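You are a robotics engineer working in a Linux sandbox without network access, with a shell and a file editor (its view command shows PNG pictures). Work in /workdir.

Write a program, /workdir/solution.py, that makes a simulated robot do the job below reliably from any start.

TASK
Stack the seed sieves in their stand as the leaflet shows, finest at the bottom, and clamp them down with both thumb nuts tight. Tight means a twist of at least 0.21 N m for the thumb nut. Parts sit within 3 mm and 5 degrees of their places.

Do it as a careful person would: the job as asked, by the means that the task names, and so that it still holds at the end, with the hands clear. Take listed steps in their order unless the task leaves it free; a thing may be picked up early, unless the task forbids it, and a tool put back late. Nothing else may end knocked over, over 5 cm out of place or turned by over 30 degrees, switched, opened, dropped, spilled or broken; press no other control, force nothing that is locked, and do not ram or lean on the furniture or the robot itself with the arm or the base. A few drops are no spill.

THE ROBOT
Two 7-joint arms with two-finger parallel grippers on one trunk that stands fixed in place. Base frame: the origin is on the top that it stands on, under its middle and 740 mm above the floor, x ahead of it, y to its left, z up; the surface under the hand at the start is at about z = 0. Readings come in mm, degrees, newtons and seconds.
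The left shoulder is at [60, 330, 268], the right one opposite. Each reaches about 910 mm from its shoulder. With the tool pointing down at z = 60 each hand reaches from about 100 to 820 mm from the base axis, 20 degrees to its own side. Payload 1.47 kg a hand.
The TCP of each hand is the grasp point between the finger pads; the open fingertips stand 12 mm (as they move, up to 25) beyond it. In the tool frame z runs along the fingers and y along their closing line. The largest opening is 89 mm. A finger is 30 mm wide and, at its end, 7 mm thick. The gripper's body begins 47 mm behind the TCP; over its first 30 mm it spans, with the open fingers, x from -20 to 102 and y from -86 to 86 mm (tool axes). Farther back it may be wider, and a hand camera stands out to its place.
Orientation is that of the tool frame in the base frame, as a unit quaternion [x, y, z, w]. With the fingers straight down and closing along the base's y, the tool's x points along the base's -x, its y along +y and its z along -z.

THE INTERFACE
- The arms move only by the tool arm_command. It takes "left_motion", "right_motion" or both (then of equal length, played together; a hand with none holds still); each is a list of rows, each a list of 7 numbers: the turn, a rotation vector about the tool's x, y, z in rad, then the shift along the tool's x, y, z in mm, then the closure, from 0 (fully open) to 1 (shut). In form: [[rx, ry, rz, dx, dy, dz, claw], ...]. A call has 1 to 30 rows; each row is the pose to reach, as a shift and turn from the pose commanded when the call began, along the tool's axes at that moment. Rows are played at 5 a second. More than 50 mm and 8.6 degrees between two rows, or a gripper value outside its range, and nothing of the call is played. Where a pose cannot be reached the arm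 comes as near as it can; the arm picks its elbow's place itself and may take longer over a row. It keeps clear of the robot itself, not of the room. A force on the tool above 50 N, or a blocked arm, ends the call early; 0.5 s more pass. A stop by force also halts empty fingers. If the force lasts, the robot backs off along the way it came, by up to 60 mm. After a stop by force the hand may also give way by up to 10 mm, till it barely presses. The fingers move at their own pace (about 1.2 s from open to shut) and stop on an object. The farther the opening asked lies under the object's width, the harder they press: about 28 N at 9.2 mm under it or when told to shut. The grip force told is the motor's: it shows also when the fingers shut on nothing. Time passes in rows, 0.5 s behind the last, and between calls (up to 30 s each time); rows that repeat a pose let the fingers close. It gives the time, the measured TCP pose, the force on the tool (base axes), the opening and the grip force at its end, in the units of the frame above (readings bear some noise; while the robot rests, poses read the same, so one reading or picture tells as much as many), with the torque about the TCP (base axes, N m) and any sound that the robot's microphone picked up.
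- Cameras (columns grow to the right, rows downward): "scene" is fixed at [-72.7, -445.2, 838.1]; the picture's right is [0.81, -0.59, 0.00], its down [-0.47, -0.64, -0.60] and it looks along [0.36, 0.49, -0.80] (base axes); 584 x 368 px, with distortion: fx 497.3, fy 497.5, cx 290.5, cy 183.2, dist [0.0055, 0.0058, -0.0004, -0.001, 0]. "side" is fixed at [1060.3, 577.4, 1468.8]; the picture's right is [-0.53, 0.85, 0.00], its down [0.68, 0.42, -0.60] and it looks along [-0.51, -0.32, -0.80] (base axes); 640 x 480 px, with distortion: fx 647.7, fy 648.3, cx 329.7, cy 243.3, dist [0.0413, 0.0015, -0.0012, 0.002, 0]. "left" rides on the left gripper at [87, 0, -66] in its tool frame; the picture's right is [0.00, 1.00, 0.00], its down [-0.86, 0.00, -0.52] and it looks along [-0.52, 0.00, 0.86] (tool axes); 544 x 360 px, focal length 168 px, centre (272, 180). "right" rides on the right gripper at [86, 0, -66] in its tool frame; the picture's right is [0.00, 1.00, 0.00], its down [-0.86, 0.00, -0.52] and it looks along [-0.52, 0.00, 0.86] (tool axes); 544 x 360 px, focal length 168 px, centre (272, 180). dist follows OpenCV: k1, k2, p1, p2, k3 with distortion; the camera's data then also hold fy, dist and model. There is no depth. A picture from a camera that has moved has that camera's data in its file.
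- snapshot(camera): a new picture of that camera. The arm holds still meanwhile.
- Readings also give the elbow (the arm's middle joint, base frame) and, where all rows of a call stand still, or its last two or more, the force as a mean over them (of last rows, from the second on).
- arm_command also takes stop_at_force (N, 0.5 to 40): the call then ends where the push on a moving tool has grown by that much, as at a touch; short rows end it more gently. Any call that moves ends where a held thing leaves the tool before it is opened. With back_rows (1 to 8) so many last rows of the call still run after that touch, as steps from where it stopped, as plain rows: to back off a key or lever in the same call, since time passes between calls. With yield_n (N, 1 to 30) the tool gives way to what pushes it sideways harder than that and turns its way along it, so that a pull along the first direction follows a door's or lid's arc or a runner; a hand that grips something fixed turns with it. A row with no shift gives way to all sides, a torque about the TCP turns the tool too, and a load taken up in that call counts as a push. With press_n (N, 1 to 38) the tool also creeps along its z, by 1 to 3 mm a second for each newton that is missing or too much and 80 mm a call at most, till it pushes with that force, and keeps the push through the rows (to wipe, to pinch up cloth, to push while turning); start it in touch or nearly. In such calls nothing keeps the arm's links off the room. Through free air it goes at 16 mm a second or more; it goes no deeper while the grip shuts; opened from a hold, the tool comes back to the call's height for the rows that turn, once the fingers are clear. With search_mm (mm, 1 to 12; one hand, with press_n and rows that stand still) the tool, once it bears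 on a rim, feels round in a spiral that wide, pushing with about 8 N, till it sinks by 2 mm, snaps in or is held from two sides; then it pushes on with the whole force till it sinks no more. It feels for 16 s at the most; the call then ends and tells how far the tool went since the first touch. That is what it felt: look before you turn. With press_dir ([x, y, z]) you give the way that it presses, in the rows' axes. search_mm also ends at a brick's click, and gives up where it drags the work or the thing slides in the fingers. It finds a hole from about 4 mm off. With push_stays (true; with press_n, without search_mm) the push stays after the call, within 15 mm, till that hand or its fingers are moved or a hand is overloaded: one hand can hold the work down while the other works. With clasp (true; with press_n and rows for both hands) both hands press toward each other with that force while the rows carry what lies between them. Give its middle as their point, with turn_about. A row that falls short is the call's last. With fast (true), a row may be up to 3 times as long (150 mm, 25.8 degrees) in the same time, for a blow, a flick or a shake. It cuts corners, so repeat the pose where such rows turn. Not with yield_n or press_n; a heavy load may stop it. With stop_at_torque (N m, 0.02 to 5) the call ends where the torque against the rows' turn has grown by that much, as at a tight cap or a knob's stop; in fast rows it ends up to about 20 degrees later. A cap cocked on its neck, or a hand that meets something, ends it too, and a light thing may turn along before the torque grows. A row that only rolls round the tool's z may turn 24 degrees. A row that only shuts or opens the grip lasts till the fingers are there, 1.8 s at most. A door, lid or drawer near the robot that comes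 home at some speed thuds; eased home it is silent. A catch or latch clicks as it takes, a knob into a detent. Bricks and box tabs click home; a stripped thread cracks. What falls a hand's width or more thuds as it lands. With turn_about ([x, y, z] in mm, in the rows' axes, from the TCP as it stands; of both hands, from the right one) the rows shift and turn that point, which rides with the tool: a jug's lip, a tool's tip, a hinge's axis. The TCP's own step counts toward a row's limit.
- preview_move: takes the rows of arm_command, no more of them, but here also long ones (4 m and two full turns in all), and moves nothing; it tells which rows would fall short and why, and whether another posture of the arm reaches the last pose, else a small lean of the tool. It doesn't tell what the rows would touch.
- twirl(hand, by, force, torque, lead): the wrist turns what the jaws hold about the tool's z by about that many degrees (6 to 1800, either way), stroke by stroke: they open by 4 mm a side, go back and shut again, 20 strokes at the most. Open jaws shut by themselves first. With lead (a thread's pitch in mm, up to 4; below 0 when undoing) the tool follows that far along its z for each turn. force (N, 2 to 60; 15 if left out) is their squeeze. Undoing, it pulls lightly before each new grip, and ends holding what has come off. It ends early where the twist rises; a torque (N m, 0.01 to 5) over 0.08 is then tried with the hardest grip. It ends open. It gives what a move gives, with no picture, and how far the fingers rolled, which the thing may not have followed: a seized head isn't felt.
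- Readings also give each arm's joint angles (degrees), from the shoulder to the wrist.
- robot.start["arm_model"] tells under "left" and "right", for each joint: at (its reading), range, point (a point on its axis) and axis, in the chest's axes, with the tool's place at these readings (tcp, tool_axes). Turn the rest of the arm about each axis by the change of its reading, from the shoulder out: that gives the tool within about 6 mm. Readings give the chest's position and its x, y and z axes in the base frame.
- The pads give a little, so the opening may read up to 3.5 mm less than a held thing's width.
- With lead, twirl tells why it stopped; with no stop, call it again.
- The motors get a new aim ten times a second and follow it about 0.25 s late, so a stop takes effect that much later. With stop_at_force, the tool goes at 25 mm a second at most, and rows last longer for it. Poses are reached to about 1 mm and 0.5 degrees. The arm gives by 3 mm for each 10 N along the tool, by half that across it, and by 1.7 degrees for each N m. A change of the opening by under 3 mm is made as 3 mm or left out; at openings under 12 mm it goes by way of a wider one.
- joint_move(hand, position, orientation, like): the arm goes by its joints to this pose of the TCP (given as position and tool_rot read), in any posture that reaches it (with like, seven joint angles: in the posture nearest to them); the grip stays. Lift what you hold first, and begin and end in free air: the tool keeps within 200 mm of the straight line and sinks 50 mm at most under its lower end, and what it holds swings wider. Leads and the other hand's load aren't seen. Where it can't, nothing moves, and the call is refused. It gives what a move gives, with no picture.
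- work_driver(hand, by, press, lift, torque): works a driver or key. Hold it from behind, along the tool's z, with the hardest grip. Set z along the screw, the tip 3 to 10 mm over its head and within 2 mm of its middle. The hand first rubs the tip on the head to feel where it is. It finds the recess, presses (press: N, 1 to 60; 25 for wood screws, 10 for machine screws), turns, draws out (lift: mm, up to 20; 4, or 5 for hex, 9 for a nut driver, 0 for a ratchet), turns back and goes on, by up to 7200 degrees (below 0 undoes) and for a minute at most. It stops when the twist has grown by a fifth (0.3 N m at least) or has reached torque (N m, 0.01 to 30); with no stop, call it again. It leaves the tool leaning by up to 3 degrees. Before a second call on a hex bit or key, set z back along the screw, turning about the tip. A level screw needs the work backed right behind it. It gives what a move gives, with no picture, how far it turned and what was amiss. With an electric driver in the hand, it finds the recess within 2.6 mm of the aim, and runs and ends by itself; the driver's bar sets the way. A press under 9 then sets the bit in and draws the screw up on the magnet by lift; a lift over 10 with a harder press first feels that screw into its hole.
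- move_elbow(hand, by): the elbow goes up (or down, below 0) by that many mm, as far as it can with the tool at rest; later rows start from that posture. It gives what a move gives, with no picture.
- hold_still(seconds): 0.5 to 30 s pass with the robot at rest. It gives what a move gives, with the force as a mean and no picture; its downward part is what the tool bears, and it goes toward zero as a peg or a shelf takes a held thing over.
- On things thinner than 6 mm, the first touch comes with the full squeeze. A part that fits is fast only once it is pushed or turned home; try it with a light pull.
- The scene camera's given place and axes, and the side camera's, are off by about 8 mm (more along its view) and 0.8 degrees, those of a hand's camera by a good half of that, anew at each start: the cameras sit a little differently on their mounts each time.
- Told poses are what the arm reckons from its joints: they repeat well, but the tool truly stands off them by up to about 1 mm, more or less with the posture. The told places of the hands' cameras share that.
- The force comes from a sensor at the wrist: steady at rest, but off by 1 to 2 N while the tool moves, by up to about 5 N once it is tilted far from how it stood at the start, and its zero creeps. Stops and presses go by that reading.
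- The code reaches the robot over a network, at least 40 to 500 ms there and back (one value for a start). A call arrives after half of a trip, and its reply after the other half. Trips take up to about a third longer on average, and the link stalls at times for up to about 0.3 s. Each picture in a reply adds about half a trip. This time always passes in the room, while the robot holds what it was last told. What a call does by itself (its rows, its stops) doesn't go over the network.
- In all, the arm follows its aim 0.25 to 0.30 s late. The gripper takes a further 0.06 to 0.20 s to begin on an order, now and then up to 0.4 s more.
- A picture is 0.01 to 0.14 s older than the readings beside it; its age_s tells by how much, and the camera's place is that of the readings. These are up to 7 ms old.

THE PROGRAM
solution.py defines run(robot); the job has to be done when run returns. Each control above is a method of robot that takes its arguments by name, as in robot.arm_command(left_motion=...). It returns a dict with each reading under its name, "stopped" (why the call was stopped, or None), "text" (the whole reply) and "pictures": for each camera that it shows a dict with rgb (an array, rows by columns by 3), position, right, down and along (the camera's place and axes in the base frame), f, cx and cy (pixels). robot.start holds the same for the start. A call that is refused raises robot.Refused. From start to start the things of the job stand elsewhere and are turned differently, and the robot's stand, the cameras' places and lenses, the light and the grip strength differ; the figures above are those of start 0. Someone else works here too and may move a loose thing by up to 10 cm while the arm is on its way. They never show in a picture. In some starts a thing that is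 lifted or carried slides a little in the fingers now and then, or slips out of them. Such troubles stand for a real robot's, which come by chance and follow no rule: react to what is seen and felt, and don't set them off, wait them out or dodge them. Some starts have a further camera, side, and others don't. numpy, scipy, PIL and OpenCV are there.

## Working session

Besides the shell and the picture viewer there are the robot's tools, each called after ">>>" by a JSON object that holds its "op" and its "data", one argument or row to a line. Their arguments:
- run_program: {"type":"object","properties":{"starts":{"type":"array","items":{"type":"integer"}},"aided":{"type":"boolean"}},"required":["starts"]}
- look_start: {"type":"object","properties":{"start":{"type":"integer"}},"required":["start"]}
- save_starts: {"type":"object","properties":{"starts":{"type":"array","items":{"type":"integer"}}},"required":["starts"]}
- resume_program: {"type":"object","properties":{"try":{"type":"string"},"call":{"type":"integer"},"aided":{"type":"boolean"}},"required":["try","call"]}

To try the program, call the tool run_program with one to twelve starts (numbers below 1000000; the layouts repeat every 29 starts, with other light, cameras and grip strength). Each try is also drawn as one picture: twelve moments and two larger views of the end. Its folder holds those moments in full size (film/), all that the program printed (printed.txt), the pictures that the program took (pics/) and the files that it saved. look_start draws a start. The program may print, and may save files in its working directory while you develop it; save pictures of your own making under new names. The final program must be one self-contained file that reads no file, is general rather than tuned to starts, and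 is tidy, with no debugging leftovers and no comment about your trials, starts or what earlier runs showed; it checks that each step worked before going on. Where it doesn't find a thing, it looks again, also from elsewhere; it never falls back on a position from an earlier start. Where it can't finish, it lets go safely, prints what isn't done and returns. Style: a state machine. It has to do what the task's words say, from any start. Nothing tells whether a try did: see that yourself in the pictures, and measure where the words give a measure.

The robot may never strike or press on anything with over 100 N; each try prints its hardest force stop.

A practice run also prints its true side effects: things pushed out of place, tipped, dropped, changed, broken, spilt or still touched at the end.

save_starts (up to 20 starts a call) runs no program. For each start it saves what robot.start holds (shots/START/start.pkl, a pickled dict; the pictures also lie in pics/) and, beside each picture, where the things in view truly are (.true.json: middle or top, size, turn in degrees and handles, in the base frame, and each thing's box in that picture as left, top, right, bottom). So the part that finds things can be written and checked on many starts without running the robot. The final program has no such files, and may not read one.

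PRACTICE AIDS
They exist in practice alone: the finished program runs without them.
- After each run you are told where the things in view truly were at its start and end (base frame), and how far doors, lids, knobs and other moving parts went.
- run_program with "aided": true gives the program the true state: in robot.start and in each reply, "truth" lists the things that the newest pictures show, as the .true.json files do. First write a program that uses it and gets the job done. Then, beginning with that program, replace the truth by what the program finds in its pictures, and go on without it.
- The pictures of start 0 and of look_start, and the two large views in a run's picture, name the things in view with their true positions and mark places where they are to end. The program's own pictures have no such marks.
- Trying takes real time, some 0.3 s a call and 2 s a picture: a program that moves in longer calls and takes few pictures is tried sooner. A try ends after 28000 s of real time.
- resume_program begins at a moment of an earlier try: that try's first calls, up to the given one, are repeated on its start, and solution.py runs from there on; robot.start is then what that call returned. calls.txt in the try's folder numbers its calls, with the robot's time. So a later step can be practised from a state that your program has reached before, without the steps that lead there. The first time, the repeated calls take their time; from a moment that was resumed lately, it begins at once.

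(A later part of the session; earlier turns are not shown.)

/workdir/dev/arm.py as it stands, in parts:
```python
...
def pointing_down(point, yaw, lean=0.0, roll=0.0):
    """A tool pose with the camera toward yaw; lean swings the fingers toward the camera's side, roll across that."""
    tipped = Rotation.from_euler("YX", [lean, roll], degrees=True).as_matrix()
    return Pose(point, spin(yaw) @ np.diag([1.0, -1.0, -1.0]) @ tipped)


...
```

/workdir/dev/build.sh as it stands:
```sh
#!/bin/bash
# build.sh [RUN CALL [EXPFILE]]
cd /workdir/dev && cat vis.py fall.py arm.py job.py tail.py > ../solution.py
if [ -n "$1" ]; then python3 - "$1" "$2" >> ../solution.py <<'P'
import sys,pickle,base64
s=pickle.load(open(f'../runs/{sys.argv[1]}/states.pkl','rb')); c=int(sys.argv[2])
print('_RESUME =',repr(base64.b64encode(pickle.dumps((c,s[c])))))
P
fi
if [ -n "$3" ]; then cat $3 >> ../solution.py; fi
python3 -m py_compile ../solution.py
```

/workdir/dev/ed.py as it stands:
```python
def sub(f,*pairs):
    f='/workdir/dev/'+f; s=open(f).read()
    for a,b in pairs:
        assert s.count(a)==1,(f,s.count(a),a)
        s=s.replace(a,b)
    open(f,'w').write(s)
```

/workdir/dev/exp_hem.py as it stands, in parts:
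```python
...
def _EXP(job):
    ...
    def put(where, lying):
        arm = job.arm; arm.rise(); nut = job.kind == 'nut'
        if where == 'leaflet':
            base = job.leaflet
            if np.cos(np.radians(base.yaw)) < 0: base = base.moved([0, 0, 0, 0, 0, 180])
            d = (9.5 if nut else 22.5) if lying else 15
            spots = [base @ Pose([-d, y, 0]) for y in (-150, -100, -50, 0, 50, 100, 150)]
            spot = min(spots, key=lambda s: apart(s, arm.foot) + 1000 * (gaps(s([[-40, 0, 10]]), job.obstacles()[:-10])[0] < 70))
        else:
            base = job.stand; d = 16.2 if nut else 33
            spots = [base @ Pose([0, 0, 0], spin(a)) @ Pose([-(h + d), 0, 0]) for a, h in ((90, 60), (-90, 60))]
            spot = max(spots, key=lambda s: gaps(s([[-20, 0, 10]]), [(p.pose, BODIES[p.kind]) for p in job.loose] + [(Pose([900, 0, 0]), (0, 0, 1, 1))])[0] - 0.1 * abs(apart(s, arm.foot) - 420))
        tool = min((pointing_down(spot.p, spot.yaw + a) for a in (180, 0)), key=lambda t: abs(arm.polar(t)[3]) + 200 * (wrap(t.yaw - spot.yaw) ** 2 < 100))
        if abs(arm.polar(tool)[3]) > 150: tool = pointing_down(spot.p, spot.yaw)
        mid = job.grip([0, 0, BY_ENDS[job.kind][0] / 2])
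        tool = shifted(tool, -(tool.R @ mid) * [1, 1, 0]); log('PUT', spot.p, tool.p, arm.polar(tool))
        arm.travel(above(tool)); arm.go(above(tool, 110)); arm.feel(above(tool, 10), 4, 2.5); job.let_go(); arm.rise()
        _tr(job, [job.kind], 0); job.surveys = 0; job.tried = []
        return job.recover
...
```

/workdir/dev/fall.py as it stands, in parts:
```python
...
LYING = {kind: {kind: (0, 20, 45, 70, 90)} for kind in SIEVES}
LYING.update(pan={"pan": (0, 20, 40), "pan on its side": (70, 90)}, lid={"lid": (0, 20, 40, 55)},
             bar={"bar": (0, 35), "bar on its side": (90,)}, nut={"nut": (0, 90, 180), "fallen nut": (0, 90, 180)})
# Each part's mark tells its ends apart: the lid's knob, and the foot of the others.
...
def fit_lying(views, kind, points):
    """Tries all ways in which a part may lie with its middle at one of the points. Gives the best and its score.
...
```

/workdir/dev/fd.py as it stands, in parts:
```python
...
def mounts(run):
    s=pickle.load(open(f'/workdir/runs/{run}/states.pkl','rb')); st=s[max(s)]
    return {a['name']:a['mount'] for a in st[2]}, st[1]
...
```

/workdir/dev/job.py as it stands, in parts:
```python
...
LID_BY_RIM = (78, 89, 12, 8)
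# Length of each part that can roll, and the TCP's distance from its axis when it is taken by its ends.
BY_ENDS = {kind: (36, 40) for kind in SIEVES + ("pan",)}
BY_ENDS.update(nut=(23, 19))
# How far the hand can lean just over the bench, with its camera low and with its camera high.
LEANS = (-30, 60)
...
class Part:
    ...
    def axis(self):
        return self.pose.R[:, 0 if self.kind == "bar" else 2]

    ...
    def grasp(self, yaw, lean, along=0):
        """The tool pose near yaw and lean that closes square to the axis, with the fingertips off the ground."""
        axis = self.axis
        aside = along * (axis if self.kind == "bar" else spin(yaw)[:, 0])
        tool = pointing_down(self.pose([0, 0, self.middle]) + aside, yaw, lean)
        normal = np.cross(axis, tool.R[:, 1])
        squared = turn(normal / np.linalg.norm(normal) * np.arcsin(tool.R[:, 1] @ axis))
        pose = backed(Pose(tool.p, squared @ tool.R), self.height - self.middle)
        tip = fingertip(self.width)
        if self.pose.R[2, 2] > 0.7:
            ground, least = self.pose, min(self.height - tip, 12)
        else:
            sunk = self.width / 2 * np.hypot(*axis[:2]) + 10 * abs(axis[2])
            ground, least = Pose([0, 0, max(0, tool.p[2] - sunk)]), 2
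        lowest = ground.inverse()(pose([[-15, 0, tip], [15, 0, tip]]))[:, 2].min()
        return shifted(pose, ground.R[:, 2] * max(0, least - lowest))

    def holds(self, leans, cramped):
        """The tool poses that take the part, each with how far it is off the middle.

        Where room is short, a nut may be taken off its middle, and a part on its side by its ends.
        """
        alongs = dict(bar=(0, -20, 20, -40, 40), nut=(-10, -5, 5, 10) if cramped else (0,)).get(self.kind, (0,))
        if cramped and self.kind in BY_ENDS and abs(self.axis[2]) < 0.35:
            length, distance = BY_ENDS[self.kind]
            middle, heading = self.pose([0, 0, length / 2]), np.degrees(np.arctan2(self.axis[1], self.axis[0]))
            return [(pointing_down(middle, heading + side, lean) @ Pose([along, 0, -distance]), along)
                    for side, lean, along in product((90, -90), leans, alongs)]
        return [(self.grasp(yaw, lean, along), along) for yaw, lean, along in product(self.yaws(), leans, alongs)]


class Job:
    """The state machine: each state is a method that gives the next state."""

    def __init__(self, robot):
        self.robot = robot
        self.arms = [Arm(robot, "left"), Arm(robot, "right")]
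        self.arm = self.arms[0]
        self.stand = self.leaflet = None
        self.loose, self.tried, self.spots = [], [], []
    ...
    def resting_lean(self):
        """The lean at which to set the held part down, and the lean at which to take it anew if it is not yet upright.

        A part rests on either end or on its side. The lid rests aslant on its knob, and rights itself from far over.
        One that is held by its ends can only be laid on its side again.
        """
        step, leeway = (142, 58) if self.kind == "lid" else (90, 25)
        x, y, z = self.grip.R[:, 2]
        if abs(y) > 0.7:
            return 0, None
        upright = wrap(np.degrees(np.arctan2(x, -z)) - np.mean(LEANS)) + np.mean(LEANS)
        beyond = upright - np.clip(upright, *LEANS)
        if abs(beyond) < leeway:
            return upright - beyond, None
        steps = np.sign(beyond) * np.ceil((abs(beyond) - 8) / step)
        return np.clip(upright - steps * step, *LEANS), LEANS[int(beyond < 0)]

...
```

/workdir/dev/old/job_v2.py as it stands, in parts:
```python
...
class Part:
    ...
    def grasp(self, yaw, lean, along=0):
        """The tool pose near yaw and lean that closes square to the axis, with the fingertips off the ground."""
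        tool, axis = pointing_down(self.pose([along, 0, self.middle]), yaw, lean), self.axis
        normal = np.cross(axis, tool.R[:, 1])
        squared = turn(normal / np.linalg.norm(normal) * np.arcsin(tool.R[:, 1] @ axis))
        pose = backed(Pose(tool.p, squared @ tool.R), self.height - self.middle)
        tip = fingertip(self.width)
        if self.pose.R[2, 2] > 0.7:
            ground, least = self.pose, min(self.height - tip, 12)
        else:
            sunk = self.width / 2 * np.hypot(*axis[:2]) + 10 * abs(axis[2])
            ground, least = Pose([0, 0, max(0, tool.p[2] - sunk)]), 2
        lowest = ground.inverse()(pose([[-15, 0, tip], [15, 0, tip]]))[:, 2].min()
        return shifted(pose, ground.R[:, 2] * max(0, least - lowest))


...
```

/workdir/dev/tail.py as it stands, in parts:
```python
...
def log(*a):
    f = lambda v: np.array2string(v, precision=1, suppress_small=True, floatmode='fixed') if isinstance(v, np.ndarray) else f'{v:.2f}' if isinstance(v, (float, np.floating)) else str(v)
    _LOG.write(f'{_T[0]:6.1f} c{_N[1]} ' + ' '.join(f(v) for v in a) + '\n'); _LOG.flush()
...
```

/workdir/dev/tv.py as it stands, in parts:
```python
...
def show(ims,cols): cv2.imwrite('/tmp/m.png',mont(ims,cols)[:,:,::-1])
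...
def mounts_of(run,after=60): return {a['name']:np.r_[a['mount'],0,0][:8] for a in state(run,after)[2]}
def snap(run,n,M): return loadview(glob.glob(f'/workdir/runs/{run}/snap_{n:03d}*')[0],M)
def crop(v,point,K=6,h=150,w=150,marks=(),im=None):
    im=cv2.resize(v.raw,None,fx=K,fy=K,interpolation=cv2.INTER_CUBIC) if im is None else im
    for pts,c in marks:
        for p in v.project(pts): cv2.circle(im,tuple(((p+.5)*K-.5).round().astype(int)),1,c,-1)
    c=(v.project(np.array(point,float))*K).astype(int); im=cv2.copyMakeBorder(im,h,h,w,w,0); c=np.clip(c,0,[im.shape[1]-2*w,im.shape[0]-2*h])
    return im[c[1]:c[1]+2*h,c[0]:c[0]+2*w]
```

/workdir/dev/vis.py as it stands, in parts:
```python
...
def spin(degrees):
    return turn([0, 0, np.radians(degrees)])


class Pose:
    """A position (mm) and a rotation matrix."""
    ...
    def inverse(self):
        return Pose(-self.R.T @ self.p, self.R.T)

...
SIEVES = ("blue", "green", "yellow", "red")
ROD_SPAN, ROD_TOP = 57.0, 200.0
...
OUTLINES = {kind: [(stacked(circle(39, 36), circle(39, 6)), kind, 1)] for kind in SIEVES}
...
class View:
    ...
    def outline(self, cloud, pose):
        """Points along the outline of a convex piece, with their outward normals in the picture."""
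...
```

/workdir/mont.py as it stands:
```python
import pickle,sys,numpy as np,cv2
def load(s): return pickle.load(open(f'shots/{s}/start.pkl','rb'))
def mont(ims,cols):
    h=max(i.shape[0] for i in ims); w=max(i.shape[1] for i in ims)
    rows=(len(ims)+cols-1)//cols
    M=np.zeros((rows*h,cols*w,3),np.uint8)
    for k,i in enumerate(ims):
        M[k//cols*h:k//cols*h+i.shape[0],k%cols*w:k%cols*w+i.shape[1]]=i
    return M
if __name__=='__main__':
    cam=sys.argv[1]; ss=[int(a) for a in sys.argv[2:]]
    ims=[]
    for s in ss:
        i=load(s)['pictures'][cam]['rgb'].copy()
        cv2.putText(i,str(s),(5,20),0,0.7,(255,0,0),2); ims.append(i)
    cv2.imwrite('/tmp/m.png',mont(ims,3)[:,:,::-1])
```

```bash
cd /workdir; head -8 runs/045_start69/log.txt | cut -c1-150; echo ...; n=$(grep -n "MISHAP nut plate" runs/045_start69/log.txt | cut -d: -f1); tail -n +$n runs/045_start69/log.txt | awk '/snap/{t=$0; sub(/.*truth/,"",t); next} /  seat |  held |== choose|  stand |  spots |== recover|== approach|== carry|== seat|== survey/{next} {printf "%s", $0; if (/lying|grip|found nut|TROUBLE/) printf "   <%s>", t; print ""}' | grep -vE "found (stand|leaflet)" | cut -c1-170 | head -90
```

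```text
   0.0 c148 == survey pan
 323.6 c150    !! refused arm_command row 1 steps farther than a row can; nothing moved
 323.6 c150   TROUBLE row 1 steps farther than a row can; nothing moved
 323.6 c150 == recover pan
 331.0 c153 == survey pan
 337.9 c156    snap 41 truth [521.0, -81.0, 39.0] y9.0 t90 
 341.0 c158    snap 42 truth [521.0, -81.0, 39.0] y9.0 t90 
 353.3 c163    snap 43 truth [521.0, -81.0, 39.0] y9.0 t90 
...
2242.6 c1138 MISHAP nut plate True
2242.6 c1138 == move_aside nut
2245.2 c1140   set down -0.20 -30 -20 325 45 32.00
2265.3 c1147   set down 60.00 None -20 325 45 32.00
2307.1 c1164   found nut [370.1 199.8   0.0] 0.00 0.96 0.79   < [320.0, -57.0, 202.0] y-75.0 t0 >
2313.8 c1166 == inspect nut
2340.1 c1182   lying [376.3 186.1  14.9] [-41.8  90.8   0.6] 0.93 [100.0  41.7]   < [371.0, 196.0, 16.0] y-155.0 t90 >
2345.3 c1185   grasp nut left [-23.8 335.6  34.0 -48.5   0.0  -0.0]
2357.3 c1192 == take nut
2360.0 c1193 == move_aside nut
2362.5 c1194 PUT [244.5   0.7   0.0] [249.4   1.3   0.0] [-60.0 379.4   0.0 120.0   0.0  -0.0]
2380.6 c1201       T b nut [320.0, -57.0, 202.0] y-75.0 t0 [190.0, 213.0] | b nut [241.0, -48.0, 12.0] y-18.0 t180 [0.0, 23.0]
2413.5 c1216   found nut [240.7 -48.3   0.0] 0.00 0.84 0.50   < [320.0, -57.0, 202.0] y-75.0 t0 >
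2420.2 c1218 == inspect nut
2440.2 c1232   lying [242.4 -48.0  24.1] [  -0.3   -0.0 -100.0] 0.86 [ 50.0 100.0]   < [320.0, -57.0, 202.0] y-75.0 t0 >
2445.6 c1236   grasp nut right [-58.3 331.6  30.7 -58.3  30.0  -0.0]
2464.6 c1245 == take nut
2467.2 c1246 == move_aside nut
2468.9 c1247    ! arm_command stopped in row 5 (right hand): the held thing left the tool; the commanded pose is now the measured one
2468.9 c1247   TROUBLE stopped in row 5 (right hand): the held thing left the tool; the commanded pose is now the measured one   < [241.0, -48.0, 12.0] y-18.0 t180 >
2503.8 c1264   found nut [132.7 -91.1   0.0] 0.00 1.00 0.84   < [320.0, -57.0, 202.0] y-75.0 t0 >
2510.6 c1266 == inspect nut
2538.1 c1282   lying [132.4 -90.2   1.6] [ -2.8  -0.1 100.0] 0.80 [50.0  0.0]   < [133.0, -93.0, 15.0] y-95.0 t50 >
2542.8 c1285   grasp nut right [-73.2 250.5  30.0  28.8   0.0  -0.0]
2548.0 c1287   seen [132.6 -90.5   0.0] -0.00 0.98
2550.7 c1289   seen [131.7 -89.7   0.0] -0.00 0.68
2556.6 c1292   seen [132.1 -93.3   0.0] -0.00 0.32
2556.6 c1292 == take nut
2559.1 c1294   grip [-0.8  0.0 30.2] 33.60   < [133.0, -92.0, 15.0] y-96.0 t51 >
2720.1 c1396   TROUBLE the part does not go into its place   < [322.0, 54.0, 222.0] y-78.0 t50 >
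2721.9 c1397 == move_aside nut
2723.6 c1398   pull False [0.8 0.2 4.4]
2728.4 c1401   set down 0.01 None -20 325 45 31.20
2766.3 c1418   found nut [ 362.4 -221.8    0.0] 0.00 0.95 0.97   < [320.0, -57.0, 202.0] y-75.0 t0 >
2773.3 c1420 == inspect nut
2810.6 c1441   lying [ 362.7 -220.7    0.7] [-3.8 -1.2 99.9] 0.88 [50.0  8.3]   < [361.0, -223.0, 15.0] y-144.0 t50 >
2816.1 c1444   grasp nut right [-19.9 321.9  30.0  28.1   0.0  -0.0]
2819.9 c1446   seen [ 362.0 -220.7    0.0] -0.01 1.00
2822.6 c1448   seen [ 361.6 -220.9    0.0] -0.01 0.91
2828.6 c1451   seen [ 358.9 -222.7    0.0] -0.01 0.47
2828.6 c1451 == take nut
2831.1 c1453   grip [-0.4  0.0 29.9] 34.40   < [361.0, -223.0, 15.0] y-145.0 t51 >
2989.6 c1553   TROUBLE the part does not go into its place   < [321.0, 55.0, 222.0] y-74.0 t51 >
2991.5 c1554 == move_aside nut
2993.3 c1555   pull False [-0.1  0.2  3.7]
2998.1 c1558   set down 0.20 None -20 325 45 33.20
3035.7 c1575   found nut [ 366.4 -218.7    0.0] 0.00 0.95 0.96   < [320.0, -57.0, 202.0] y-75.0 t0 >
3042.5 c1577 == inspect nut
3080.1 c1598   lying [ 366.5 -217.9    0.9] [ -0.7  -0.4 100.0] 0.81 [50.0 12.5]   < [366.0, -220.0, 15.0] y-131.0 t55 >
3085.5 c1601   grasp nut right [-20.1 326.4  30.0  27.9   0.0  -0.0]
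3089.3 c1603   seen [ 366.1 -218.0    0.0] -0.00 1.00
3092.0 c1605   seen [ 365.8 -218.3    0.0] -0.00 0.89
3099.7 c1609   seen [ 364.3 -219.2    0.0] -0.00 0.52
3099.7 c1609 == take nut
3102.2 c1610   TROUBLE the fingers shut to 35 mm   < [366.0, -220.0, 15.0] y-131.0 t55 >
3138.8 c1627   found nut [ 367.1 -219.0    0.0] 0.00 0.94 0.93   < [320.0, -57.0, 202.0] y-75.0 t0 >
3145.7 c1630   grasp nut right [-19.9 326.5  30.0  70.1   0.0  -0.0]
3150.7 c1632   seen [ 366.8 -218.3    0.0] 0.00 1.00
3153.4 c1634   seen [ 367.1 -219.0    0.0] 0.00 0.88
3159.2 c1637   seen [ 367.8 -220.6    0.0] 0.00 0.38
3159.2 c1637 == take nut
3162.0 c1639   grip [ 0.2  0.0 30.2] 34.40   < [366.0, -220.0, 15.0] y-131.0 t55 >
3305.8 c1730   TROUBLE the part does not go into its place   < [320.0, 54.0, 222.0] y-100.0 t57 >
3307.7 c1731 == move_aside nut
3309.5 c1732   pull False [-0.4  0.2  3.9]
3314.4 c1735   set down -0.32 None -20 325 45 34.00
3351.9 c1752   found nut [ 363.4 -218.8    0.0] 0.00 0.95 0.95   < [320.0, -57.0, 202.0] y-75.0 t0 >
3358.8 c1754 == inspect nut
3385.0 c1770   lying [ 364.2 -218.4    0.7] [ -2.1  -0.2 100.0] 0.82 [50.0  2.8]   < [363.0, -220.0, 15.0] y-157.0 t51 >
3390.3 c1773   grasp nut right [-20.2 324.0  30.0  27.8   0.0  -0.0]
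3394.1 c1775   seen [ 363.9 -218.3    0.0] -0.00 1.00
3396.8 c1777   seen [ 363.7 -218.7    0.0] -0.00 0.84
3402.6 c1780   seen [ 361.9 -219.6    0.0] -0.00 0.36
3402.6 c1780 == take nut
3405.3 c1782   grip [-0.7  0.0 29.7] 32.40   < [363.0, -220.0, 15.0] y-157.0 t51 >
3552.3 c1877   TROUBLE the part does not go into its place   < [321.0, 53.0, 222.0] y-81.0 t51 >
3554.2 c1878 == move_aside nut
3555.8 c1879   pull False [ 0.1 -0.1  4.7]
3560.7 c1882   set down 0.05 None -20 325 45 30.80
3598.6 c1899   found nut [ 363.3 -219.3    0.0] 0.00 0.95 0.96   < [320.0, -57.0, 202.0] y-75.0 t0 >
3605.4 c1901 == inspect nut
3631.6 c1917   lying [ 363.7 -218.1    0.5] [-3.9  0.2 99.9] 0.83 [50.0  2.8]   < [362.0, -220.0, 15.0] y-142.0 t50 >
3636.8 c1920   grasp nut right [-20.2 323.6  30.0  27.8   0.0  -0.0]
3640.6 c1922   seen [ 362.9 -218.0    0.0] 0.00 1.00
3643.3 c1924   seen [ 363.1 -218.6    0.0] 0.00 0.89
3651.0 c1928   seen [ 360.4 -220.3    0.0] 0.00 0.52
3651.0 c1928 == take nut
3653.5 c1930   grip [ 0.3  0.0 30.4] 34.80   < [362.0, -220.0, 15.0] y-143.0 t51 >
3812.7 c2030   TROUBLE the part does not go into its place   < [321.0, 55.0, 222.0] y-71.0 t52 >
3814.6 c2031 == move_aside nut
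```

```bash
cd /workdir/dev; cat > nutcheck.py <<'E'
import sys,re,pickle,glob,types
from multiprocessing import Pool
src=''.join(open(f).read() for f in ('vis.py','fall.py'))
import tv, vis
exec(open('fall.py').read(), vis.__dict__)
from vis import *
from tv import snap, mounts_of, state
def cases():
    for f in sorted(glob.glob('../runs/0[234]*/log.txt')):
        run=f.split('/')[2]
        if int(run[:3])<25: continue
        L=open(f).read().split('\n')
        for i,l in enumerate(L):
            if '== inspect nut' in l:
                j=i+1; sn=[]
                while j<len(L) and 'snap' in L[j]: sn.append(L[j]); j+=1
                ly=re.search(r'lying \[(.*?)\]',L[j]) if j<len(L) else None
                if not ly or not sn: continue
                ns=[int(re.search(r'snap (\d+)',s)[1]) for s in sn]
                r=pickle.load(open(glob.glob(f'../runs/{run}/snap_{ns[-1]:03d}*')[0],'rb'))
                p=np.array(ly[1].split(),float); T=[t for t in r.get('truth') or [] if 'nut' in t['name']]
                if not T: continue
                t=min(T,key=lambda t:np.linalg.norm(p-t['centre']))
                if np.linalg.norm(p-t['centre'])<28: yield run,ns,t['centre'],t['tilt'],int(re.search(r' c(\d+)',l)[1])
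def one(c):
    run,ns,centre,tilt,call=c
    if run.startswith('025'):
        import fd; M=fd.mounts(run)[0]
    else: M=mounts_of(run,call)
    views=[snap(run,n,M) for n in ns]
    across=np.arange(-20,21,4); base=np.array([centre[0]+3,centre[1]-2,max(0,centre[2]-15) if centre[2]>40 else 0])
    points=base+list(product(across,across,15+np.arange(-15,36,5))); points=points[points[:,2]>3]
    out=[]
    keep=dict(LYING['nut'])
    for roll in ROLLS:
        LYING['nut']={k:(roll,) for k in keep}
        pose,score=fit_lying(views,'nut',points); out.append(f"{score-0.1*(pose.tilt<30):.2f}/{np.degrees(np.arccos(pose.R[2,2])):3.0f}")
    LYING['nut']=keep
    pose,score=fit_lying(views,'nut',points)
    return f"{run} t{tilt:3d} z{centre[2]:3.0f} | {'  '.join(out)} | {score:.2f} {np.degrees(np.arccos(pose.R[2,2])):3.0f} d{np.linalg.norm(pose([0,0,11.5])-centre):.1f}"
ROLLS=(0,52,90,180)
if __name__=='__main__':
    C=list(cases())
    import fd
    C+=[(c[0],[c[3]+k for k in range(4)],list(c[2]['centre']),int(c[2]['tilt']),0) for c in fd.CASES if c[1]=='nut']
    with Pool(8) as p:
        for s in p.map(one,C): print(s)
E
sed -i 's/nut={"nut": (0, 90, 180), "fallen nut": (0, 90, 180)})/nut=dict.fromkeys(("nut", "fallen nut"), (0, 52, 90, 180)))/' fall.py; grep -n "fromkeys" fall.py; nproc; time OMP_NUM_THREADS=1 python3 nutcheck.py 2>&1 | tail -50
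```

```text
11:             bar={"bar": (0, 35), "bar on its side": (90,)}, nut=dict.fromkeys(("nut", "fallen nut"), (0, 52, 90, 180)))
2
027_start23 t 90 z 16 | 0.65/  0  0.55/ 52  0.95/ 90  0.67/  3 | 0.95  90 d0.7
027_start23 t  0 z 12 | 0.99/  1  0.68/ 52  0.77/ 90  0.97/  1 | 1.09   1 d0.4
027_start23 t  0 z 12 | 0.99/  2  0.69/ 51  0.78/ 90  0.97/  1 | 1.09   2 d0.5
027_start23 t180 z 12 | 0.96/180  0.74/ 51  0.76/ 90  0.96/179 | 1.06 180 d1.4
027_start23 t  0 z 12 | 1.00/  0  0.73/ 51  0.83/ 90  0.98/  0 | 1.10   0 d0.8
027_start24 t180 z 12 | 0.93/179  0.74/128  0.76/ 90  0.93/180 | 1.03 179 d1.9
027_start24 t  0 z 12 | 0.96/  0  0.77/ 52  0.82/ 90  0.96/  1 | 1.06   0 d0.8
027_start24 t 90 z 16 | 0.82/  2  0.70/ 51  1.00/ 89  0.76/  1 | 1.00  89 d0.6
027_start24 t  0 z 12 | 1.00/  1  0.76/ 51  0.85/ 90  1.00/  1 | 1.10   1 d0.5
028_start25 t  0 z 12 | 0.82/  1  0.78/ 51  0.86/ 93  0.82/  1 | 0.92   1 d1.4
028_start25 t  0 z 12 | 0.92/  0  0.80/ 52  0.83/ 91  0.92/  1 | 1.02   0 d1.8
028_start25 t180 z 12 | 0.88/177  0.65/ 52  0.69/ 90  0.87/179 | 0.98 177 d1.9
028_start25 t  0 z 12 | 1.00/  1  0.71/ 51  0.80/ 90  1.00/  1 | 1.10   1 d0.6
028_start26 t  0 z209 | 0.95/  1  0.71/ 52  0.79/ 89  0.84/  1 | 1.05   1 d0.9
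028_start26 t  0 z209 | 0.96/  2  0.67/ 53  0.76/ 90  0.78/  1 | 1.06   2 d0.9
028_start28 t  0 z202 | 0.94/  1  0.74/ 52  0.76/ 88  0.90/  2 | 1.04   1 d0.8
028_start28 t  0 z202 | 0.94/  1  0.75/ 53  0.75/ 91  0.90/  0 | 1.04   1 d0.9
028_start28 t  0 z202 | 0.96/  1  0.75/ 53  0.78/ 88  0.91/  1 | 1.06   1 d0.8
028_start28 t  0 z202 | 0.95/  0  0.74/ 53  0.74/ 90  0.91/  1 | 1.05   0 d0.9
045_start69 t  0 z 12 | 0.81/  1  0.81/ 51  0.81/ 89  0.80/  1 | 0.91   1 d1.7
045_start69 t 90 z 16 | 0.76/  1  0.68/ 52  0.93/ 90  0.75/  2 | 0.93  90 d1.3
045_start69 t180 z 12 | 0.62/178  0.63/ 53  0.70/ 90  0.64/179 | 0.74 179 d2.1
045_start69 t 50 z 15 | 0.70/  2  0.78/ 52  0.69/ 91  0.67/  0 | 0.80   2 d3.5
045_start69 t 50 z 15 | 0.78/  2  0.96/ 52  0.73/ 90  0.74/  1 | 0.96  52 d1.6
045_start69 t 55 z 15 | 0.71/  0  0.97/ 52  0.69/ 89  0.71/  1 | 0.97  52 d1.1
045_start69 t 51 z 15 | 0.71/  1  0.94/ 53  0.70/ 91  0.69/  1 | 0.94  53 d1.4
045_start69 t 50 z 15 | 0.73/  2  0.96/ 52  0.77/ 90  0.71/  1 | 0.96  52 d1.8
045_start69 t 51 z 15 | 0.76/  1  0.98/ 53  0.73/ 90  0.73/  1 | 0.98  53 d1.5
025_start17 t180 z 12 | 0.96/178  0.64/129  0.73/ 90  0.93/180 | 1.06 178 d1.5
025_start17 t180 z 12 | 0.93/179  0.70/129  0.75/ 91  0.93/179 | 1.03 179 d1.9
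025_start18 t  0 z 18 | 0.54/  0  0.42/ 53  0.50/ 91  0.53/  4 | 0.64   0 d2.2
025_start18 t 90 z 16 | 0.63/  2  0.62/ 53  0.85/ 90  0.62/  4 | 0.85  90 d1.1
025_start19 t  0 z 28 | 0.85/  1  0.83/ 52  0.76/ 90  0.86/  1 | 0.96   1 d1.7
025_start19 t  0 z 12 | 0.87/  0  0.73/ 52  0.81/ 90  0.83/  2 | 0.97   0 d1.0
025_start20 t180 z 12 | 0.74/177  0.78/ 52  0.73/ 91  0.75/176 | 0.85 176 d1.6
025_start20 t180 z 12 | 0.97/179  0.71/130  0.75/ 90  0.96/180 | 1.07 179 d1.6
025_start21 t180 z 12 | 0.96/180  0.67/130  0.76/ 90  0.95/180 | 1.06 180 d1.9
025_start22 t  0 z 28 | 0.96/  1  0.85/ 51  0.85/ 90  0.96/  0 | 1.06   1 d1.1
real	0m58.501s
user	1m52.643s
sys	0m1.767s
```

```bash
cd /workdir/dev; python3 - <<'P'
from ed import sub
s=open('job.py').read()
a=s.index('    def holds(self, leans, cramped):'); b=s.index('class Job:')
s=s[:a]+'''    def holds(self, leans, cramped):
        """The tool poses that take the part, each with how far it is off the middle.

        Where room is short, a nut may be pinched from any side and off its middle, and a ring on its side by its ends.
        """
        if cramped and self.kind == "nut":
            yaws, alongs = range(0, 360, 10), (-10, -5, 5, 10)
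        elif cramped and self.kind in PINCHES and abs(self.axis[2]) < 0.35:
            yaws, alongs = np.degrees(np.arctan2(self.axis[1], self.axis[0])) + np.array([90, -90]), (0,)
        else:
            alongs = (0, -20, 20, -40, 40) if self.kind == "bar" else (0,)
            return [(self.grasp(yaw, lean, along), along) for yaw, lean, along in product(self.yaws(), leans, alongs)]
        middle, distance = PINCHES[self.kind]
        return [(pointing_down(self.pose([0, 0, middle]), yaw, lean) @ Pose([along, 0, -distance]), along)
                for yaw, lean, along in product(yaws, leans, alongs)]


'''+s[b:]
open('job.py','w').write(s)
sub('job.py',
('''# Length of each part that can roll, and the TCP's distance from its axis when it is taken by its ends.
BY_ENDS = {kind: (36, 40) for kind in SIEVES + ("pan",)}
BY_ENDS.update(nut=(23, 19))
''','''# For pinching a part out of a tight spot: its middle over its foot, and the TCP's distance from that middle.
PINCHES = {kind: (18, 40) for kind in SIEVES + ("pan",)}
PINCHES.update(nut=(11.5, 19))
'''),
('''        axis = self.axis
        aside = along * (axis if self.kind == "bar" else spin(yaw)[:, 0])
        tool = pointing_down(self.pose([0, 0, self.middle]) + aside, yaw, lean)
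''','''        tool, axis = pointing_down(self.pose([along, 0, self.middle]), yaw, lean), self.axis
'''),
('''        One that is held by its ends can only be laid on its side again.
''','''        One that is not held square to its axis can only be laid down as it is.
'''),
("if abs(y) > 0.7:","if abs(y) > 0.3:"))
sub('fall.py',('''             bar={"bar": (0, 35), "bar on its side": (90,)}, nut=dict.fromkeys(("nut", "fallen nut"), (0, 52, 90, 180)))
''','''             bar={"bar": (0, 35), "bar on its side": (90,)},
             nut={name: (0, 52, 90, 180) for name in ("nut", "fallen nut")})
'''))
sub('exp_hem.py',("BY_ENDS[job.kind][0] / 2","PINCHES[job.kind][0]"))
P
awk '$1>=424 && $1<=434' ../runs/043_start69/calls.txt; grep -n "== inspect nut" ../runs/045_start69/log.txt | tail -3
```

```text
424 721.0 s preview_move
425 724.6 s arm_command
426 726.8 s arm_command
427 732.3 s arm_command
428 734.1 s arm_command
429 735.8 s arm_command
430 738.0 s arm_command
431 739.7 s arm_command
432 743.2 s joint_move
433 743.5 s preview_move
434 747.0 s arm_command
1038:3358.8 c1754 == inspect nut
1130:3605.4 c1901 == inspect nut
1222:3865.7 c2054 == inspect nut
```

```bash
cd /workdir/dev; cat > exp_69.py <<'E'
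def _EXP(job):
    start = job.robot.r.start
    for a in job.arms: a.reading, a.parked, a.claw = start, True, 0.0
    job.robot.last = start; _N[1] = 432
    job.rods.sort(key=lambda side: job.stand([side * ROD_SPAN, 0, 0])[1])
    job.loose, job.tried, job.spots, job.surveys, job.grip = [], [], [], 0, None
    job.run(job.survey)
E
./build.sh 045_start69 2054 exp_69.py
```

```text
(no output)
```

>>> {"op": "resume_program", "data": {
  "try": "043_start69",
  "call": 432,
  "aided": true
}}

```text
start 69: the program ran to its end; ended at 1496 s after 319 calls; force stops 0; side effects: none; picture: runs/046_start69/film.png
truly, at the start (base frame, mm): catch pan middle [434.0, -341.0, 18.0], turned -47.0 degrees; blue seed sieve middle [316.0, 223.0, 18.0], turned -98.0 degrees; green seed sieve middle [440.0, -210.0, 18.0], turned -129.0 degrees; yellow seed sieve middle [436.0, 156.0, 18.0], turned 158.0 degrees; red seed sieve middle [293.0, -211.0, 18.0], turned -129.0 degrees; sieve lid middle [116.0, -141.0, 18.0], turned -97.0 degrees; clamp bar middle [169.0, 135.0, 7.0], turned 174.0 degrees; thumb nut middle [71.0, -224.0, 12.0], turned 114.0 degrees; thumb nut middle [484.0, 343.0, 12.0], turned 9.0 degrees; seed sieve leaflet middle [647.0, -112.0, 133.0], turned -82.0 degrees; sieve stand middle [320.0, 0.0, 100.0], turned -90.0 degrees
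truly, at the end (base frame, mm): catch pan middle [316.0, -5.0, 34.0], turned -15.0 degrees; blue seed sieve middle [316.0, -5.0, 64.0], turned -96.0 degrees; green seed sieve middle [315.0, -5.0, 94.0], turned -114.0 degrees; yellow seed sieve middle [315.0, -4.0, 123.0], turned 159.0 degrees; red seed sieve middle [315.0, -4.0, 153.0], turned -126.0 degrees; sieve lid middle [315.0, -4.0, 183.0], turned -133.0 degrees; clamp bar middle [316.0, -6.0, 182.0], turned 95.0 degrees; thumb nut middle [321.0, -62.0, 201.0], turned 113.0 degrees; thumb nut middle [310.0, 51.0, 201.0], turned -18.0 degrees
The sieves are stacked and both nuts are tight.
END 9 1496
```

```bash
cd /workdir; grep -vE "snap |== choose|  spots |  seen |  held " runs/046_start69/log.txt | cut -c1-160 | sed -n '1,90p'
```

```text
   0.0 c432 == survey nut
 768.3 c444   found stand [320.7   1.0   0.0] -89.72 0.81 0.75
 768.3 c444   found leaflet [ 553.2 -128.2    0.0] 7.85 0.98 0.66
 768.3 c444   found nut [ 336.2 -228.9    0.0] 0.00 0.99 0.99
 775.3 c446 == inspect nut
 801.4 c462   lying [ 335.0 -228.8   -3.2] [ 6.3 -0.3 99.8] 1.08 [ 0.0 50.0]
 807.0 c465   grasp nut right [-20.2 293.0  30.0  27.8   0.0  -0.0]
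 807.0 c465 == approach nut
 821.3 c473 == take nut
 823.9 c475   grip [ 0.4  0.0 30.0] 31.60
 826.8 c477 == carry nut
 839.2 c482   stand [319.7   0.2   0.0] -89.94 1.00
 841.3 c483 == seat nut
 851.7 c489   seat nut True [ -0.3  -0.2 196.1] [-0.6, -0.1, 0.1]
 856.8 c491   pull False [-0.4 -0.4  3.6]
 877.5 c501   seat nut True [ -0.3   0.2 196.0] [-0.4, -0.1, 0.2]
 882.5 c503   pull False [-0.3 -0.1  3.2]
 899.1 c511   seat nut True [  0.3   1.6 196.2] [-0.2, 0.1, -0.4]
 904.2 c513   pull False [-0.6  0.5  3.1]
 921.6 c521   seat nut True [ -1.5   1.1 196.1] [-0.5, 0.0, 0.0]
 926.9 c523   pull False [-0.1 -0.5  3.5]
 943.7 c531   seat nut True [ -1.4  -0.2 196.2] [-0.3, 0.1, -0.1]
 948.9 c533   pull False [-0.3 -0.1  3.0]
 963.8 c540   seat nut True [  0.1  -1.3 196.0] [-0.6, 0.0, 0.1]
 968.7 c542   pull False [ 0.1 -0.7  3.3]
 985.5 c550   seat nut True [  0.8  -0.3 196.1] [-0.2, 0.3, -0.3]
 990.4 c552   pull False [-0.3  0.1  4.4]
1007.2 c560   seat nut True [  0.5   0.8 196.5] [-0.3, 0.0, 0.0]
1012.0 c562   pull False [ 0.1 -0.1  3.6]
1030.4 c571   seat nut True [ -0.1   2.8 196.6] [-0.3, 0.0, -0.1]
1035.4 c573   pull False [0.0 0.4 3.5]
1056.0 c583   seat nut True [ -1.7   2.2 196.6] [-0.3, -0.1, 0.1]
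1061.2 c585   pull False [ 0.0 -0.1  3.4]
1083.6 c596   seat nut True [ -3.2   1.0 196.5] [-0.2, 0.1, -0.1]
1088.8 c598   pull False [-1.1  0.7  3.0]
1111.2 c609   seat nut True [ -3.0  -0.6 196.5] [-0.6, -0.4, 0.1]
1116.0 c611   pull False [-0.3 -0.4  3.6]
1131.0 c618   seat nut True [ -1.0  -1.9 196.8] [-0.5, -0.2, 0.2]
1135.9 c620   pull False [-0.5 -0.5  3.6]
1152.5 c628   seat nut True [  0.6  -1.7 196.2] [-0.4, 0.0, 0.0]
1157.7 c630   pull False [0.7 0.1 3.2]
1176.7 c639   seat nut True [  1.9  -0.8 196.0] [-0.4, -0.1, 0.0]
1181.5 c641   pull False [-0.3  0.1  3.8]
1196.8 c648   seat nut True [  2.4   1.3 193.5] [0.1, 0.2, -0.1]
1201.8 c650   pull True [-1.5 -0.8 -0.6]
1203.3 c651 == run_down nut
1377.1 c719   nut [  1.8  -0.6 184.9] 0.70
1382.0 c721 == tighten 
1385.8 c723   nut [  3.0  -6.9 192.9] 0.77
1420.5 c726    ! twirl fingers rolled: 267.0 | strokes: 4 | stopped: the twist at the wrist rose to the torque asked for
1423.8 c729   nut [  5.7  -8.4 188.8] 0.89
1427.9 c731 == tighten 
1433.3 c733   nut [  4.2   0.3 190.7] 0.86
1458.6 c736    ! twirl fingers rolled: 174.0 | strokes: 3 | stopped: the twist at the wrist rose to the torque asked for
1461.9 c739   nut [  5.1   0.9 188.7] 0.86
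1465.7 c741 == tighten 
1469.6 c743   nut [  2.4  -6.5 192.7] 0.75
1488.2 c746    ! twirl fingers rolled: 0.0 | strokes: 2 | stopped: the twist at the wrist rose to the torque asked for
1491.5 c749   nut [  2.3  -6.7 192.7] 0.75
1491.5 c749 == finish 
```

```bash
cd /workdir; grep -E "snap |  held " runs/046_start69/log.txt | awk '$2!=""' | sed -n '4,22p' | cut -c1-120; echo; grep -E "snap " runs/046_start69/log.txt | sed -n '19,40p' | sed -E 's/ +/ /g' | cut -c1-90; ls runs/043_start69/pics | grep png | sed -n '78,92p' | tr '\n' ' '
```

```text
 768.3 c444    snap 470 truth [320.0, 57.0, 202.0] y-80.0 t0 
 781.7 c451    snap 471 truth [336.0, -229.0, 12.0] y26.0 t0 
 790.2 c456    snap 472 truth [336.0, -229.0, 12.0] y26.0 t0 
 798.8 c461    snap 473 truth [336.0, -229.0, 12.0] y26.0 t0 
 810.8 c467    snap 474 truth [336.0, -229.0, 12.0] y26.0 t0 
 813.5 c469    snap 475 truth [336.0, -229.0, 12.0] y26.0 t0 
 821.3 c473    snap 476 truth [336.0, -229.0, 12.0] y26.0 t0 
 823.9 c475    snap 477 truth [336.0, -228.0, 12.0] y26.0 t0 
 826.8 c477    snap 478 truth [336.0, -228.0, 244.0] y26.0 t0 
 826.8 c477   held [-0.4 -0.1  1.0] 0.21 1.00 31.60
 831.5 c479    snap 479 truth [323.0, -2.0, 255.0] y-73.0 t1 
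 831.5 c479   held [0.3 0.0 2.5] 0.21 0.81 30.80
 839.2 c482    snap 480 truth [318.0, 4.0, 255.0] y107.0 t1 
 839.2 c482   held [ 0.4 -0.0 -0.5] 0.21 1.00 30.80
 842.8 c485    snap 481 truth [318.0, -54.0, 238.0] y107.0 t1 
 842.8 c485   held [ 0.4 -0.0 -0.5] 0.21 0.97 30.80
 866.5 c496    snap 482 truth [318.0, -54.0, 234.0] y107.0 t1 
 866.5 c496   held [ 0.4 -0.0 -0.5] 0.21 0.94 30.80
 892.3 c508    snap 483 truth [318.0, -54.0, 234.0] y107.0 t1 

 936.9 c528 snap 485 truth [318.0, -54.0, 234.0] y107.0 t1 
 958.7 c538 snap 486 truth [318.0, -55.0, 234.0] y107.0 t1 
 978.7 c547 snap 487 truth [318.0, -54.0, 234.0] y108.0 t0 
1000.2 c557 snap 488 truth [318.0, -54.0, 235.0] y107.0 t1 
1021.8 c567 snap 489 truth [318.0, -55.0, 233.0] y107.0 t1 
1045.5 c578 snap 490 truth [318.0, -54.0, 234.0] y107.0 t1 
1071.2 c590 snap 491 truth [317.0, -54.0, 233.0] y107.0 t1 
1098.6 c603 snap 492 truth [318.0, -54.0, 234.0] y107.0 t1 
1125.9 c616 snap 493 truth [318.0, -55.0, 233.0] y107.0 t1 
1145.6 c625 snap 494 truth [318.0, -55.0, 233.0] y107.0 t1 
1167.7 c635 snap 495 truth [318.0, -54.0, 233.0] y107.0 t1 
1191.3 c646 snap 496 truth [318.0, -54.0, 234.0] y107.0 t1 
1377.1 c719 snap 497 truth [321.0, -62.0, 202.0] y-75.0 t0 
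1385.8 c723 snap 498 
1423.8 c729 snap 499 
1433.3 c733 snap 500 
1461.9 c739 snap 501 
1469.6 c743 snap 502 
1491.5 c749 snap 503 
220_right.png 224_right.png 232_right.png 239_right.png 241_right.png 244_right.png 247_right.png 249_right.png 251_right.png 254_right.png 259_right.png 266_left.png 268_left.png 273_left.png 275_left.png 
```

```bash
cd /workdir; ls runs/043_start69/pics | head -8 | tr '\n' ' '; echo; ls runs/044_start69/pics | head -8 | tr '\n' ' '; echo; python3 - <<'P'
import json,glob,cv2,numpy as np
for run in ('043_start69','044_start69'):
    f=sorted(glob.glob(f'runs/{run}/pics/*_right.json'))[0]; d=json.load(open(f)); print(f,{k:d[k] for k in d if k in('position','along','f','cx','cy')})
ims=[cv2.imread(sorted(glob.glob(f'runs/{run}/pics/*_right.png'))[0]) for run in ('043_start69','044_start69')]
cv2.imwrite('/tmp/a.png',np.hstack(ims+[cv2.absdiff(*ims)*3]))
P
grep -h mount runs/044_start69/log.txt
```

```text
000_left.json 000_left.png 000_right.json 000_right.png 000_scene.json 000_scene.png 000_side.json 000_side.png 
000_left.json 000_left.png 000_right.json 000_right.png 000_scene.json 000_scene.png 000_side.json 000_side.png 
runs/043_start69/pics/000_right.json {'position': [318.7, -225.9, 326.2], 'along': [0.5181, 0.0009, -0.8554], 'f': 168.1, 'cx': 272.0, 'cy': 180.0}
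runs/044_start69/pics/000_right.json {'position': [318.7, -225.9, 326.2], 'along': [0.5181, 0.0009, -0.8554], 'f': 168.1, 'cx': 272.0, 'cy': 180.0}
  54.8 c26   mount [ 0.9  0.7  4.1  0.5 -0.2 -0.1 -0.1  0.1] [319.7   0.4   0.0] -89.98 0.96
  80.4 c37   mount [-4.0 -0.7  5.1 -0.0 -0.1  0.0  0.0  0.1] [320.4   0.4   0.0] -89.89 0.94
```

View /tmp/a.png

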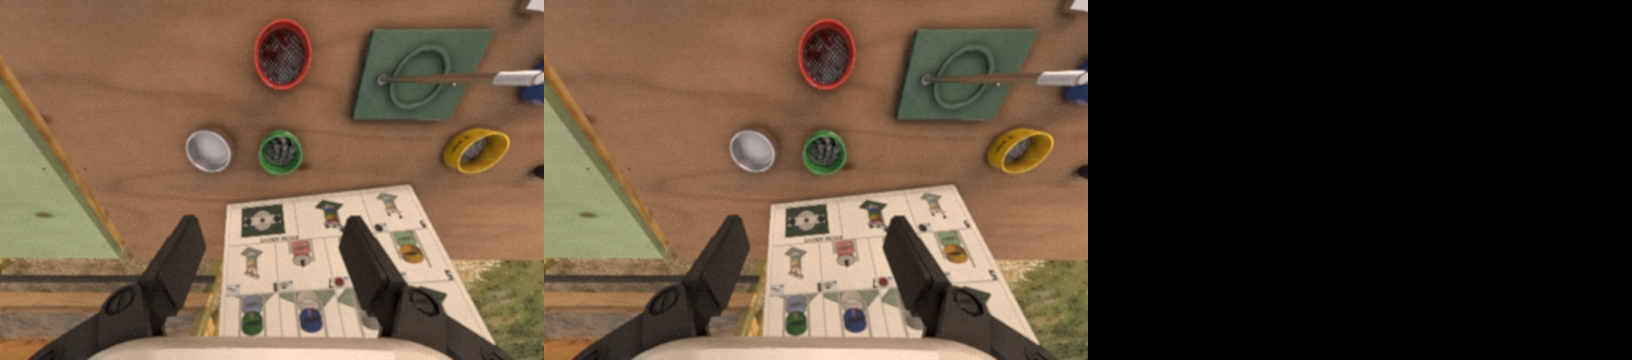

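```bash
cd /workdir/dev; grep -E "  seen " ../runs/046_start69/log.txt; python3 - <<'P'
from tv import *
M=mounts_of('046_start69',470); print(M)
ims=[]
for n in (475,476,477,478,481):
    v=snap('046_start69',n,M); t=min([t for t in v.truth if 'nut' in t['name']],key=lambda t:np.linalg.norm(t['centre']-v.tool.p))
    P=Pose([*t['centre'][:2],t['centre'][2]-11.5]); print(n,'tool',v.tool.p,round(v.tool.yaw),round(v.tool.tilt,1),'nut in tool',v.tool.inverse()(P.p),v.opening)
    ims.append(crop(v,P([0,0,12]),K=5,h=130,w=130,marks=[(P(v.outline(OUTLINES['nut'][0][0],P)[0]),(255,0,255))]))
show(ims,5)
P
```

```text
 810.8 c467   seen [ 336.0 -228.8    0.0] 0.01 1.00
 813.5 c469   seen [ 336.2 -228.7    0.0] 0.01 0.88
 821.3 c473   seen [ 336.7 -228.3    0.0] 0.01 0.68
{'left': array([-3.99, -0.71,  5.15, -0.  , -0.12,  0.03,  0.04,  0.11]), 'right': array([ 0.95,  0.66,  4.14,  0.51, -0.15, -0.14, -0.07,  0.06])}
475 tool [ 335.9 -229.    89.9] 48 0.0 nut in tool [ 0.05  0.11 89.4 ] 54.0
476 tool [ 336.  -228.9   30.1] 48 0.2 nut in tool [-0.17  0.01 29.6 ] 53.6
477 tool [ 336.2 -228.6   30. ] 48 0.2 nut in tool [ 0.42 -0.57 29.5 ] 31.6
478 tool [ 335.6 -228.5  262. ] 48 0.2 nut in tool [ 0.75 -0.06 29.5 ] 31.6
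481 tool [319.9 -57.3 255.7] 122 0.2 nut in tool [ 3.89  0.18 29.19] 30.8
```

View /tmp/m.png

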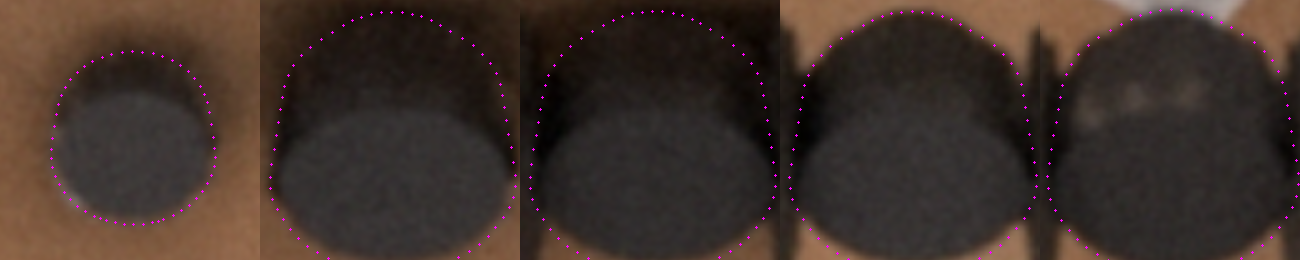

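```bash
cd /workdir; python3 - <<'P'
import re,glob,numpy as np
small=[]
for f in sorted(glob.glob('runs/0[234]*/log.txt')):
    if int(f[5:8])<27: continue
    seq=None; out=[]
    for l in open(f):
        m=re.search(r'== (\w+) (\w*)',l)
        if m:
            if m[1]=='take' and m[2]=='nut': seq=[]; out.append(seq)
            elif m[1] not in('carry','seat'): seq=None
        m=re.search(r'held \[(.*?)\] [\d.]+ ([\d.]+) ([\d.]+)',l)
        if m and seq is not None: seq.append((float(re.findall(r'-?\d+\.\d+',m[1])[2]),float(m[2]),float(m[3])))
        if seq is not None and '  seat nut' in l: seq.append(None)
    for s in out:
        z=[a for a in s if a]
        if not z: continue
        if max(abs(a[0]) for a in z)>1.0: print(f[5:17],' '.join(f'{a[0]:.1f}({a[1]:.2f})' for a in z[:5]),'seats',s.count(None))
        else: small+= [a[0] for a in z]
print(len(small),np.mean(small),np.std(small))
P
```

```text
030_start31/ 2.2(1.00) 0.0(1.00) -0.0(1.00) -0.0(1.00) seats 1
030_start34/ 0.2(1.00) 0.2(1.00) 4.8(1.00) 0.3(1.00) seats 1
038_start42/ 0.3(1.00) 9.6(1.00) 0.2(1.00) 0.2(1.00) seats 1
038_start44/ 3.3(1.00) 0.1(1.00) 0.1(1.00) 0.0(1.00) seats 1
038_start44/ -0.2(1.00) -0.1(1.00) 1.3(1.00) 0.0(1.00) seats 1
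038_start45/ 0.6(1.00) 0.6(1.00) 3.6(1.00) 0.3(1.00) seats 1
038_start52/ -0.1(1.00) 4.2(1.00) -0.0(1.00) -0.0(1.00) seats 1
045_start69/ -2.3(0.74) -0.1(0.56) 0.1(0.81) 0.1(0.75) 0.2(0.83) seats 17
045_start69/ -1.9(0.78) 0.1(0.70) 0.1(0.78) 0.2(0.86) 0.2(0.81) seats 17
045_start69/ -1.6(0.78) -0.0(0.78) 0.2(0.81) 0.2(0.81) 0.2(0.83) seats 17
045_start69/ -2.2(0.67) 0.0(0.67) 0.3(0.74) 0.3(0.74) 0.4(0.73) seats 17
045_start69/ -1.7(0.78) 0.3(0.83) 0.0(0.75) 0.1(0.83) 0.2(0.77) seats 17
046_start69/ 1.0(1.00) 2.5(0.81) -0.5(1.00) -0.5(0.97) -0.5(0.94) seats 16
238 0.03445378151260504 0.23024903389971169
```

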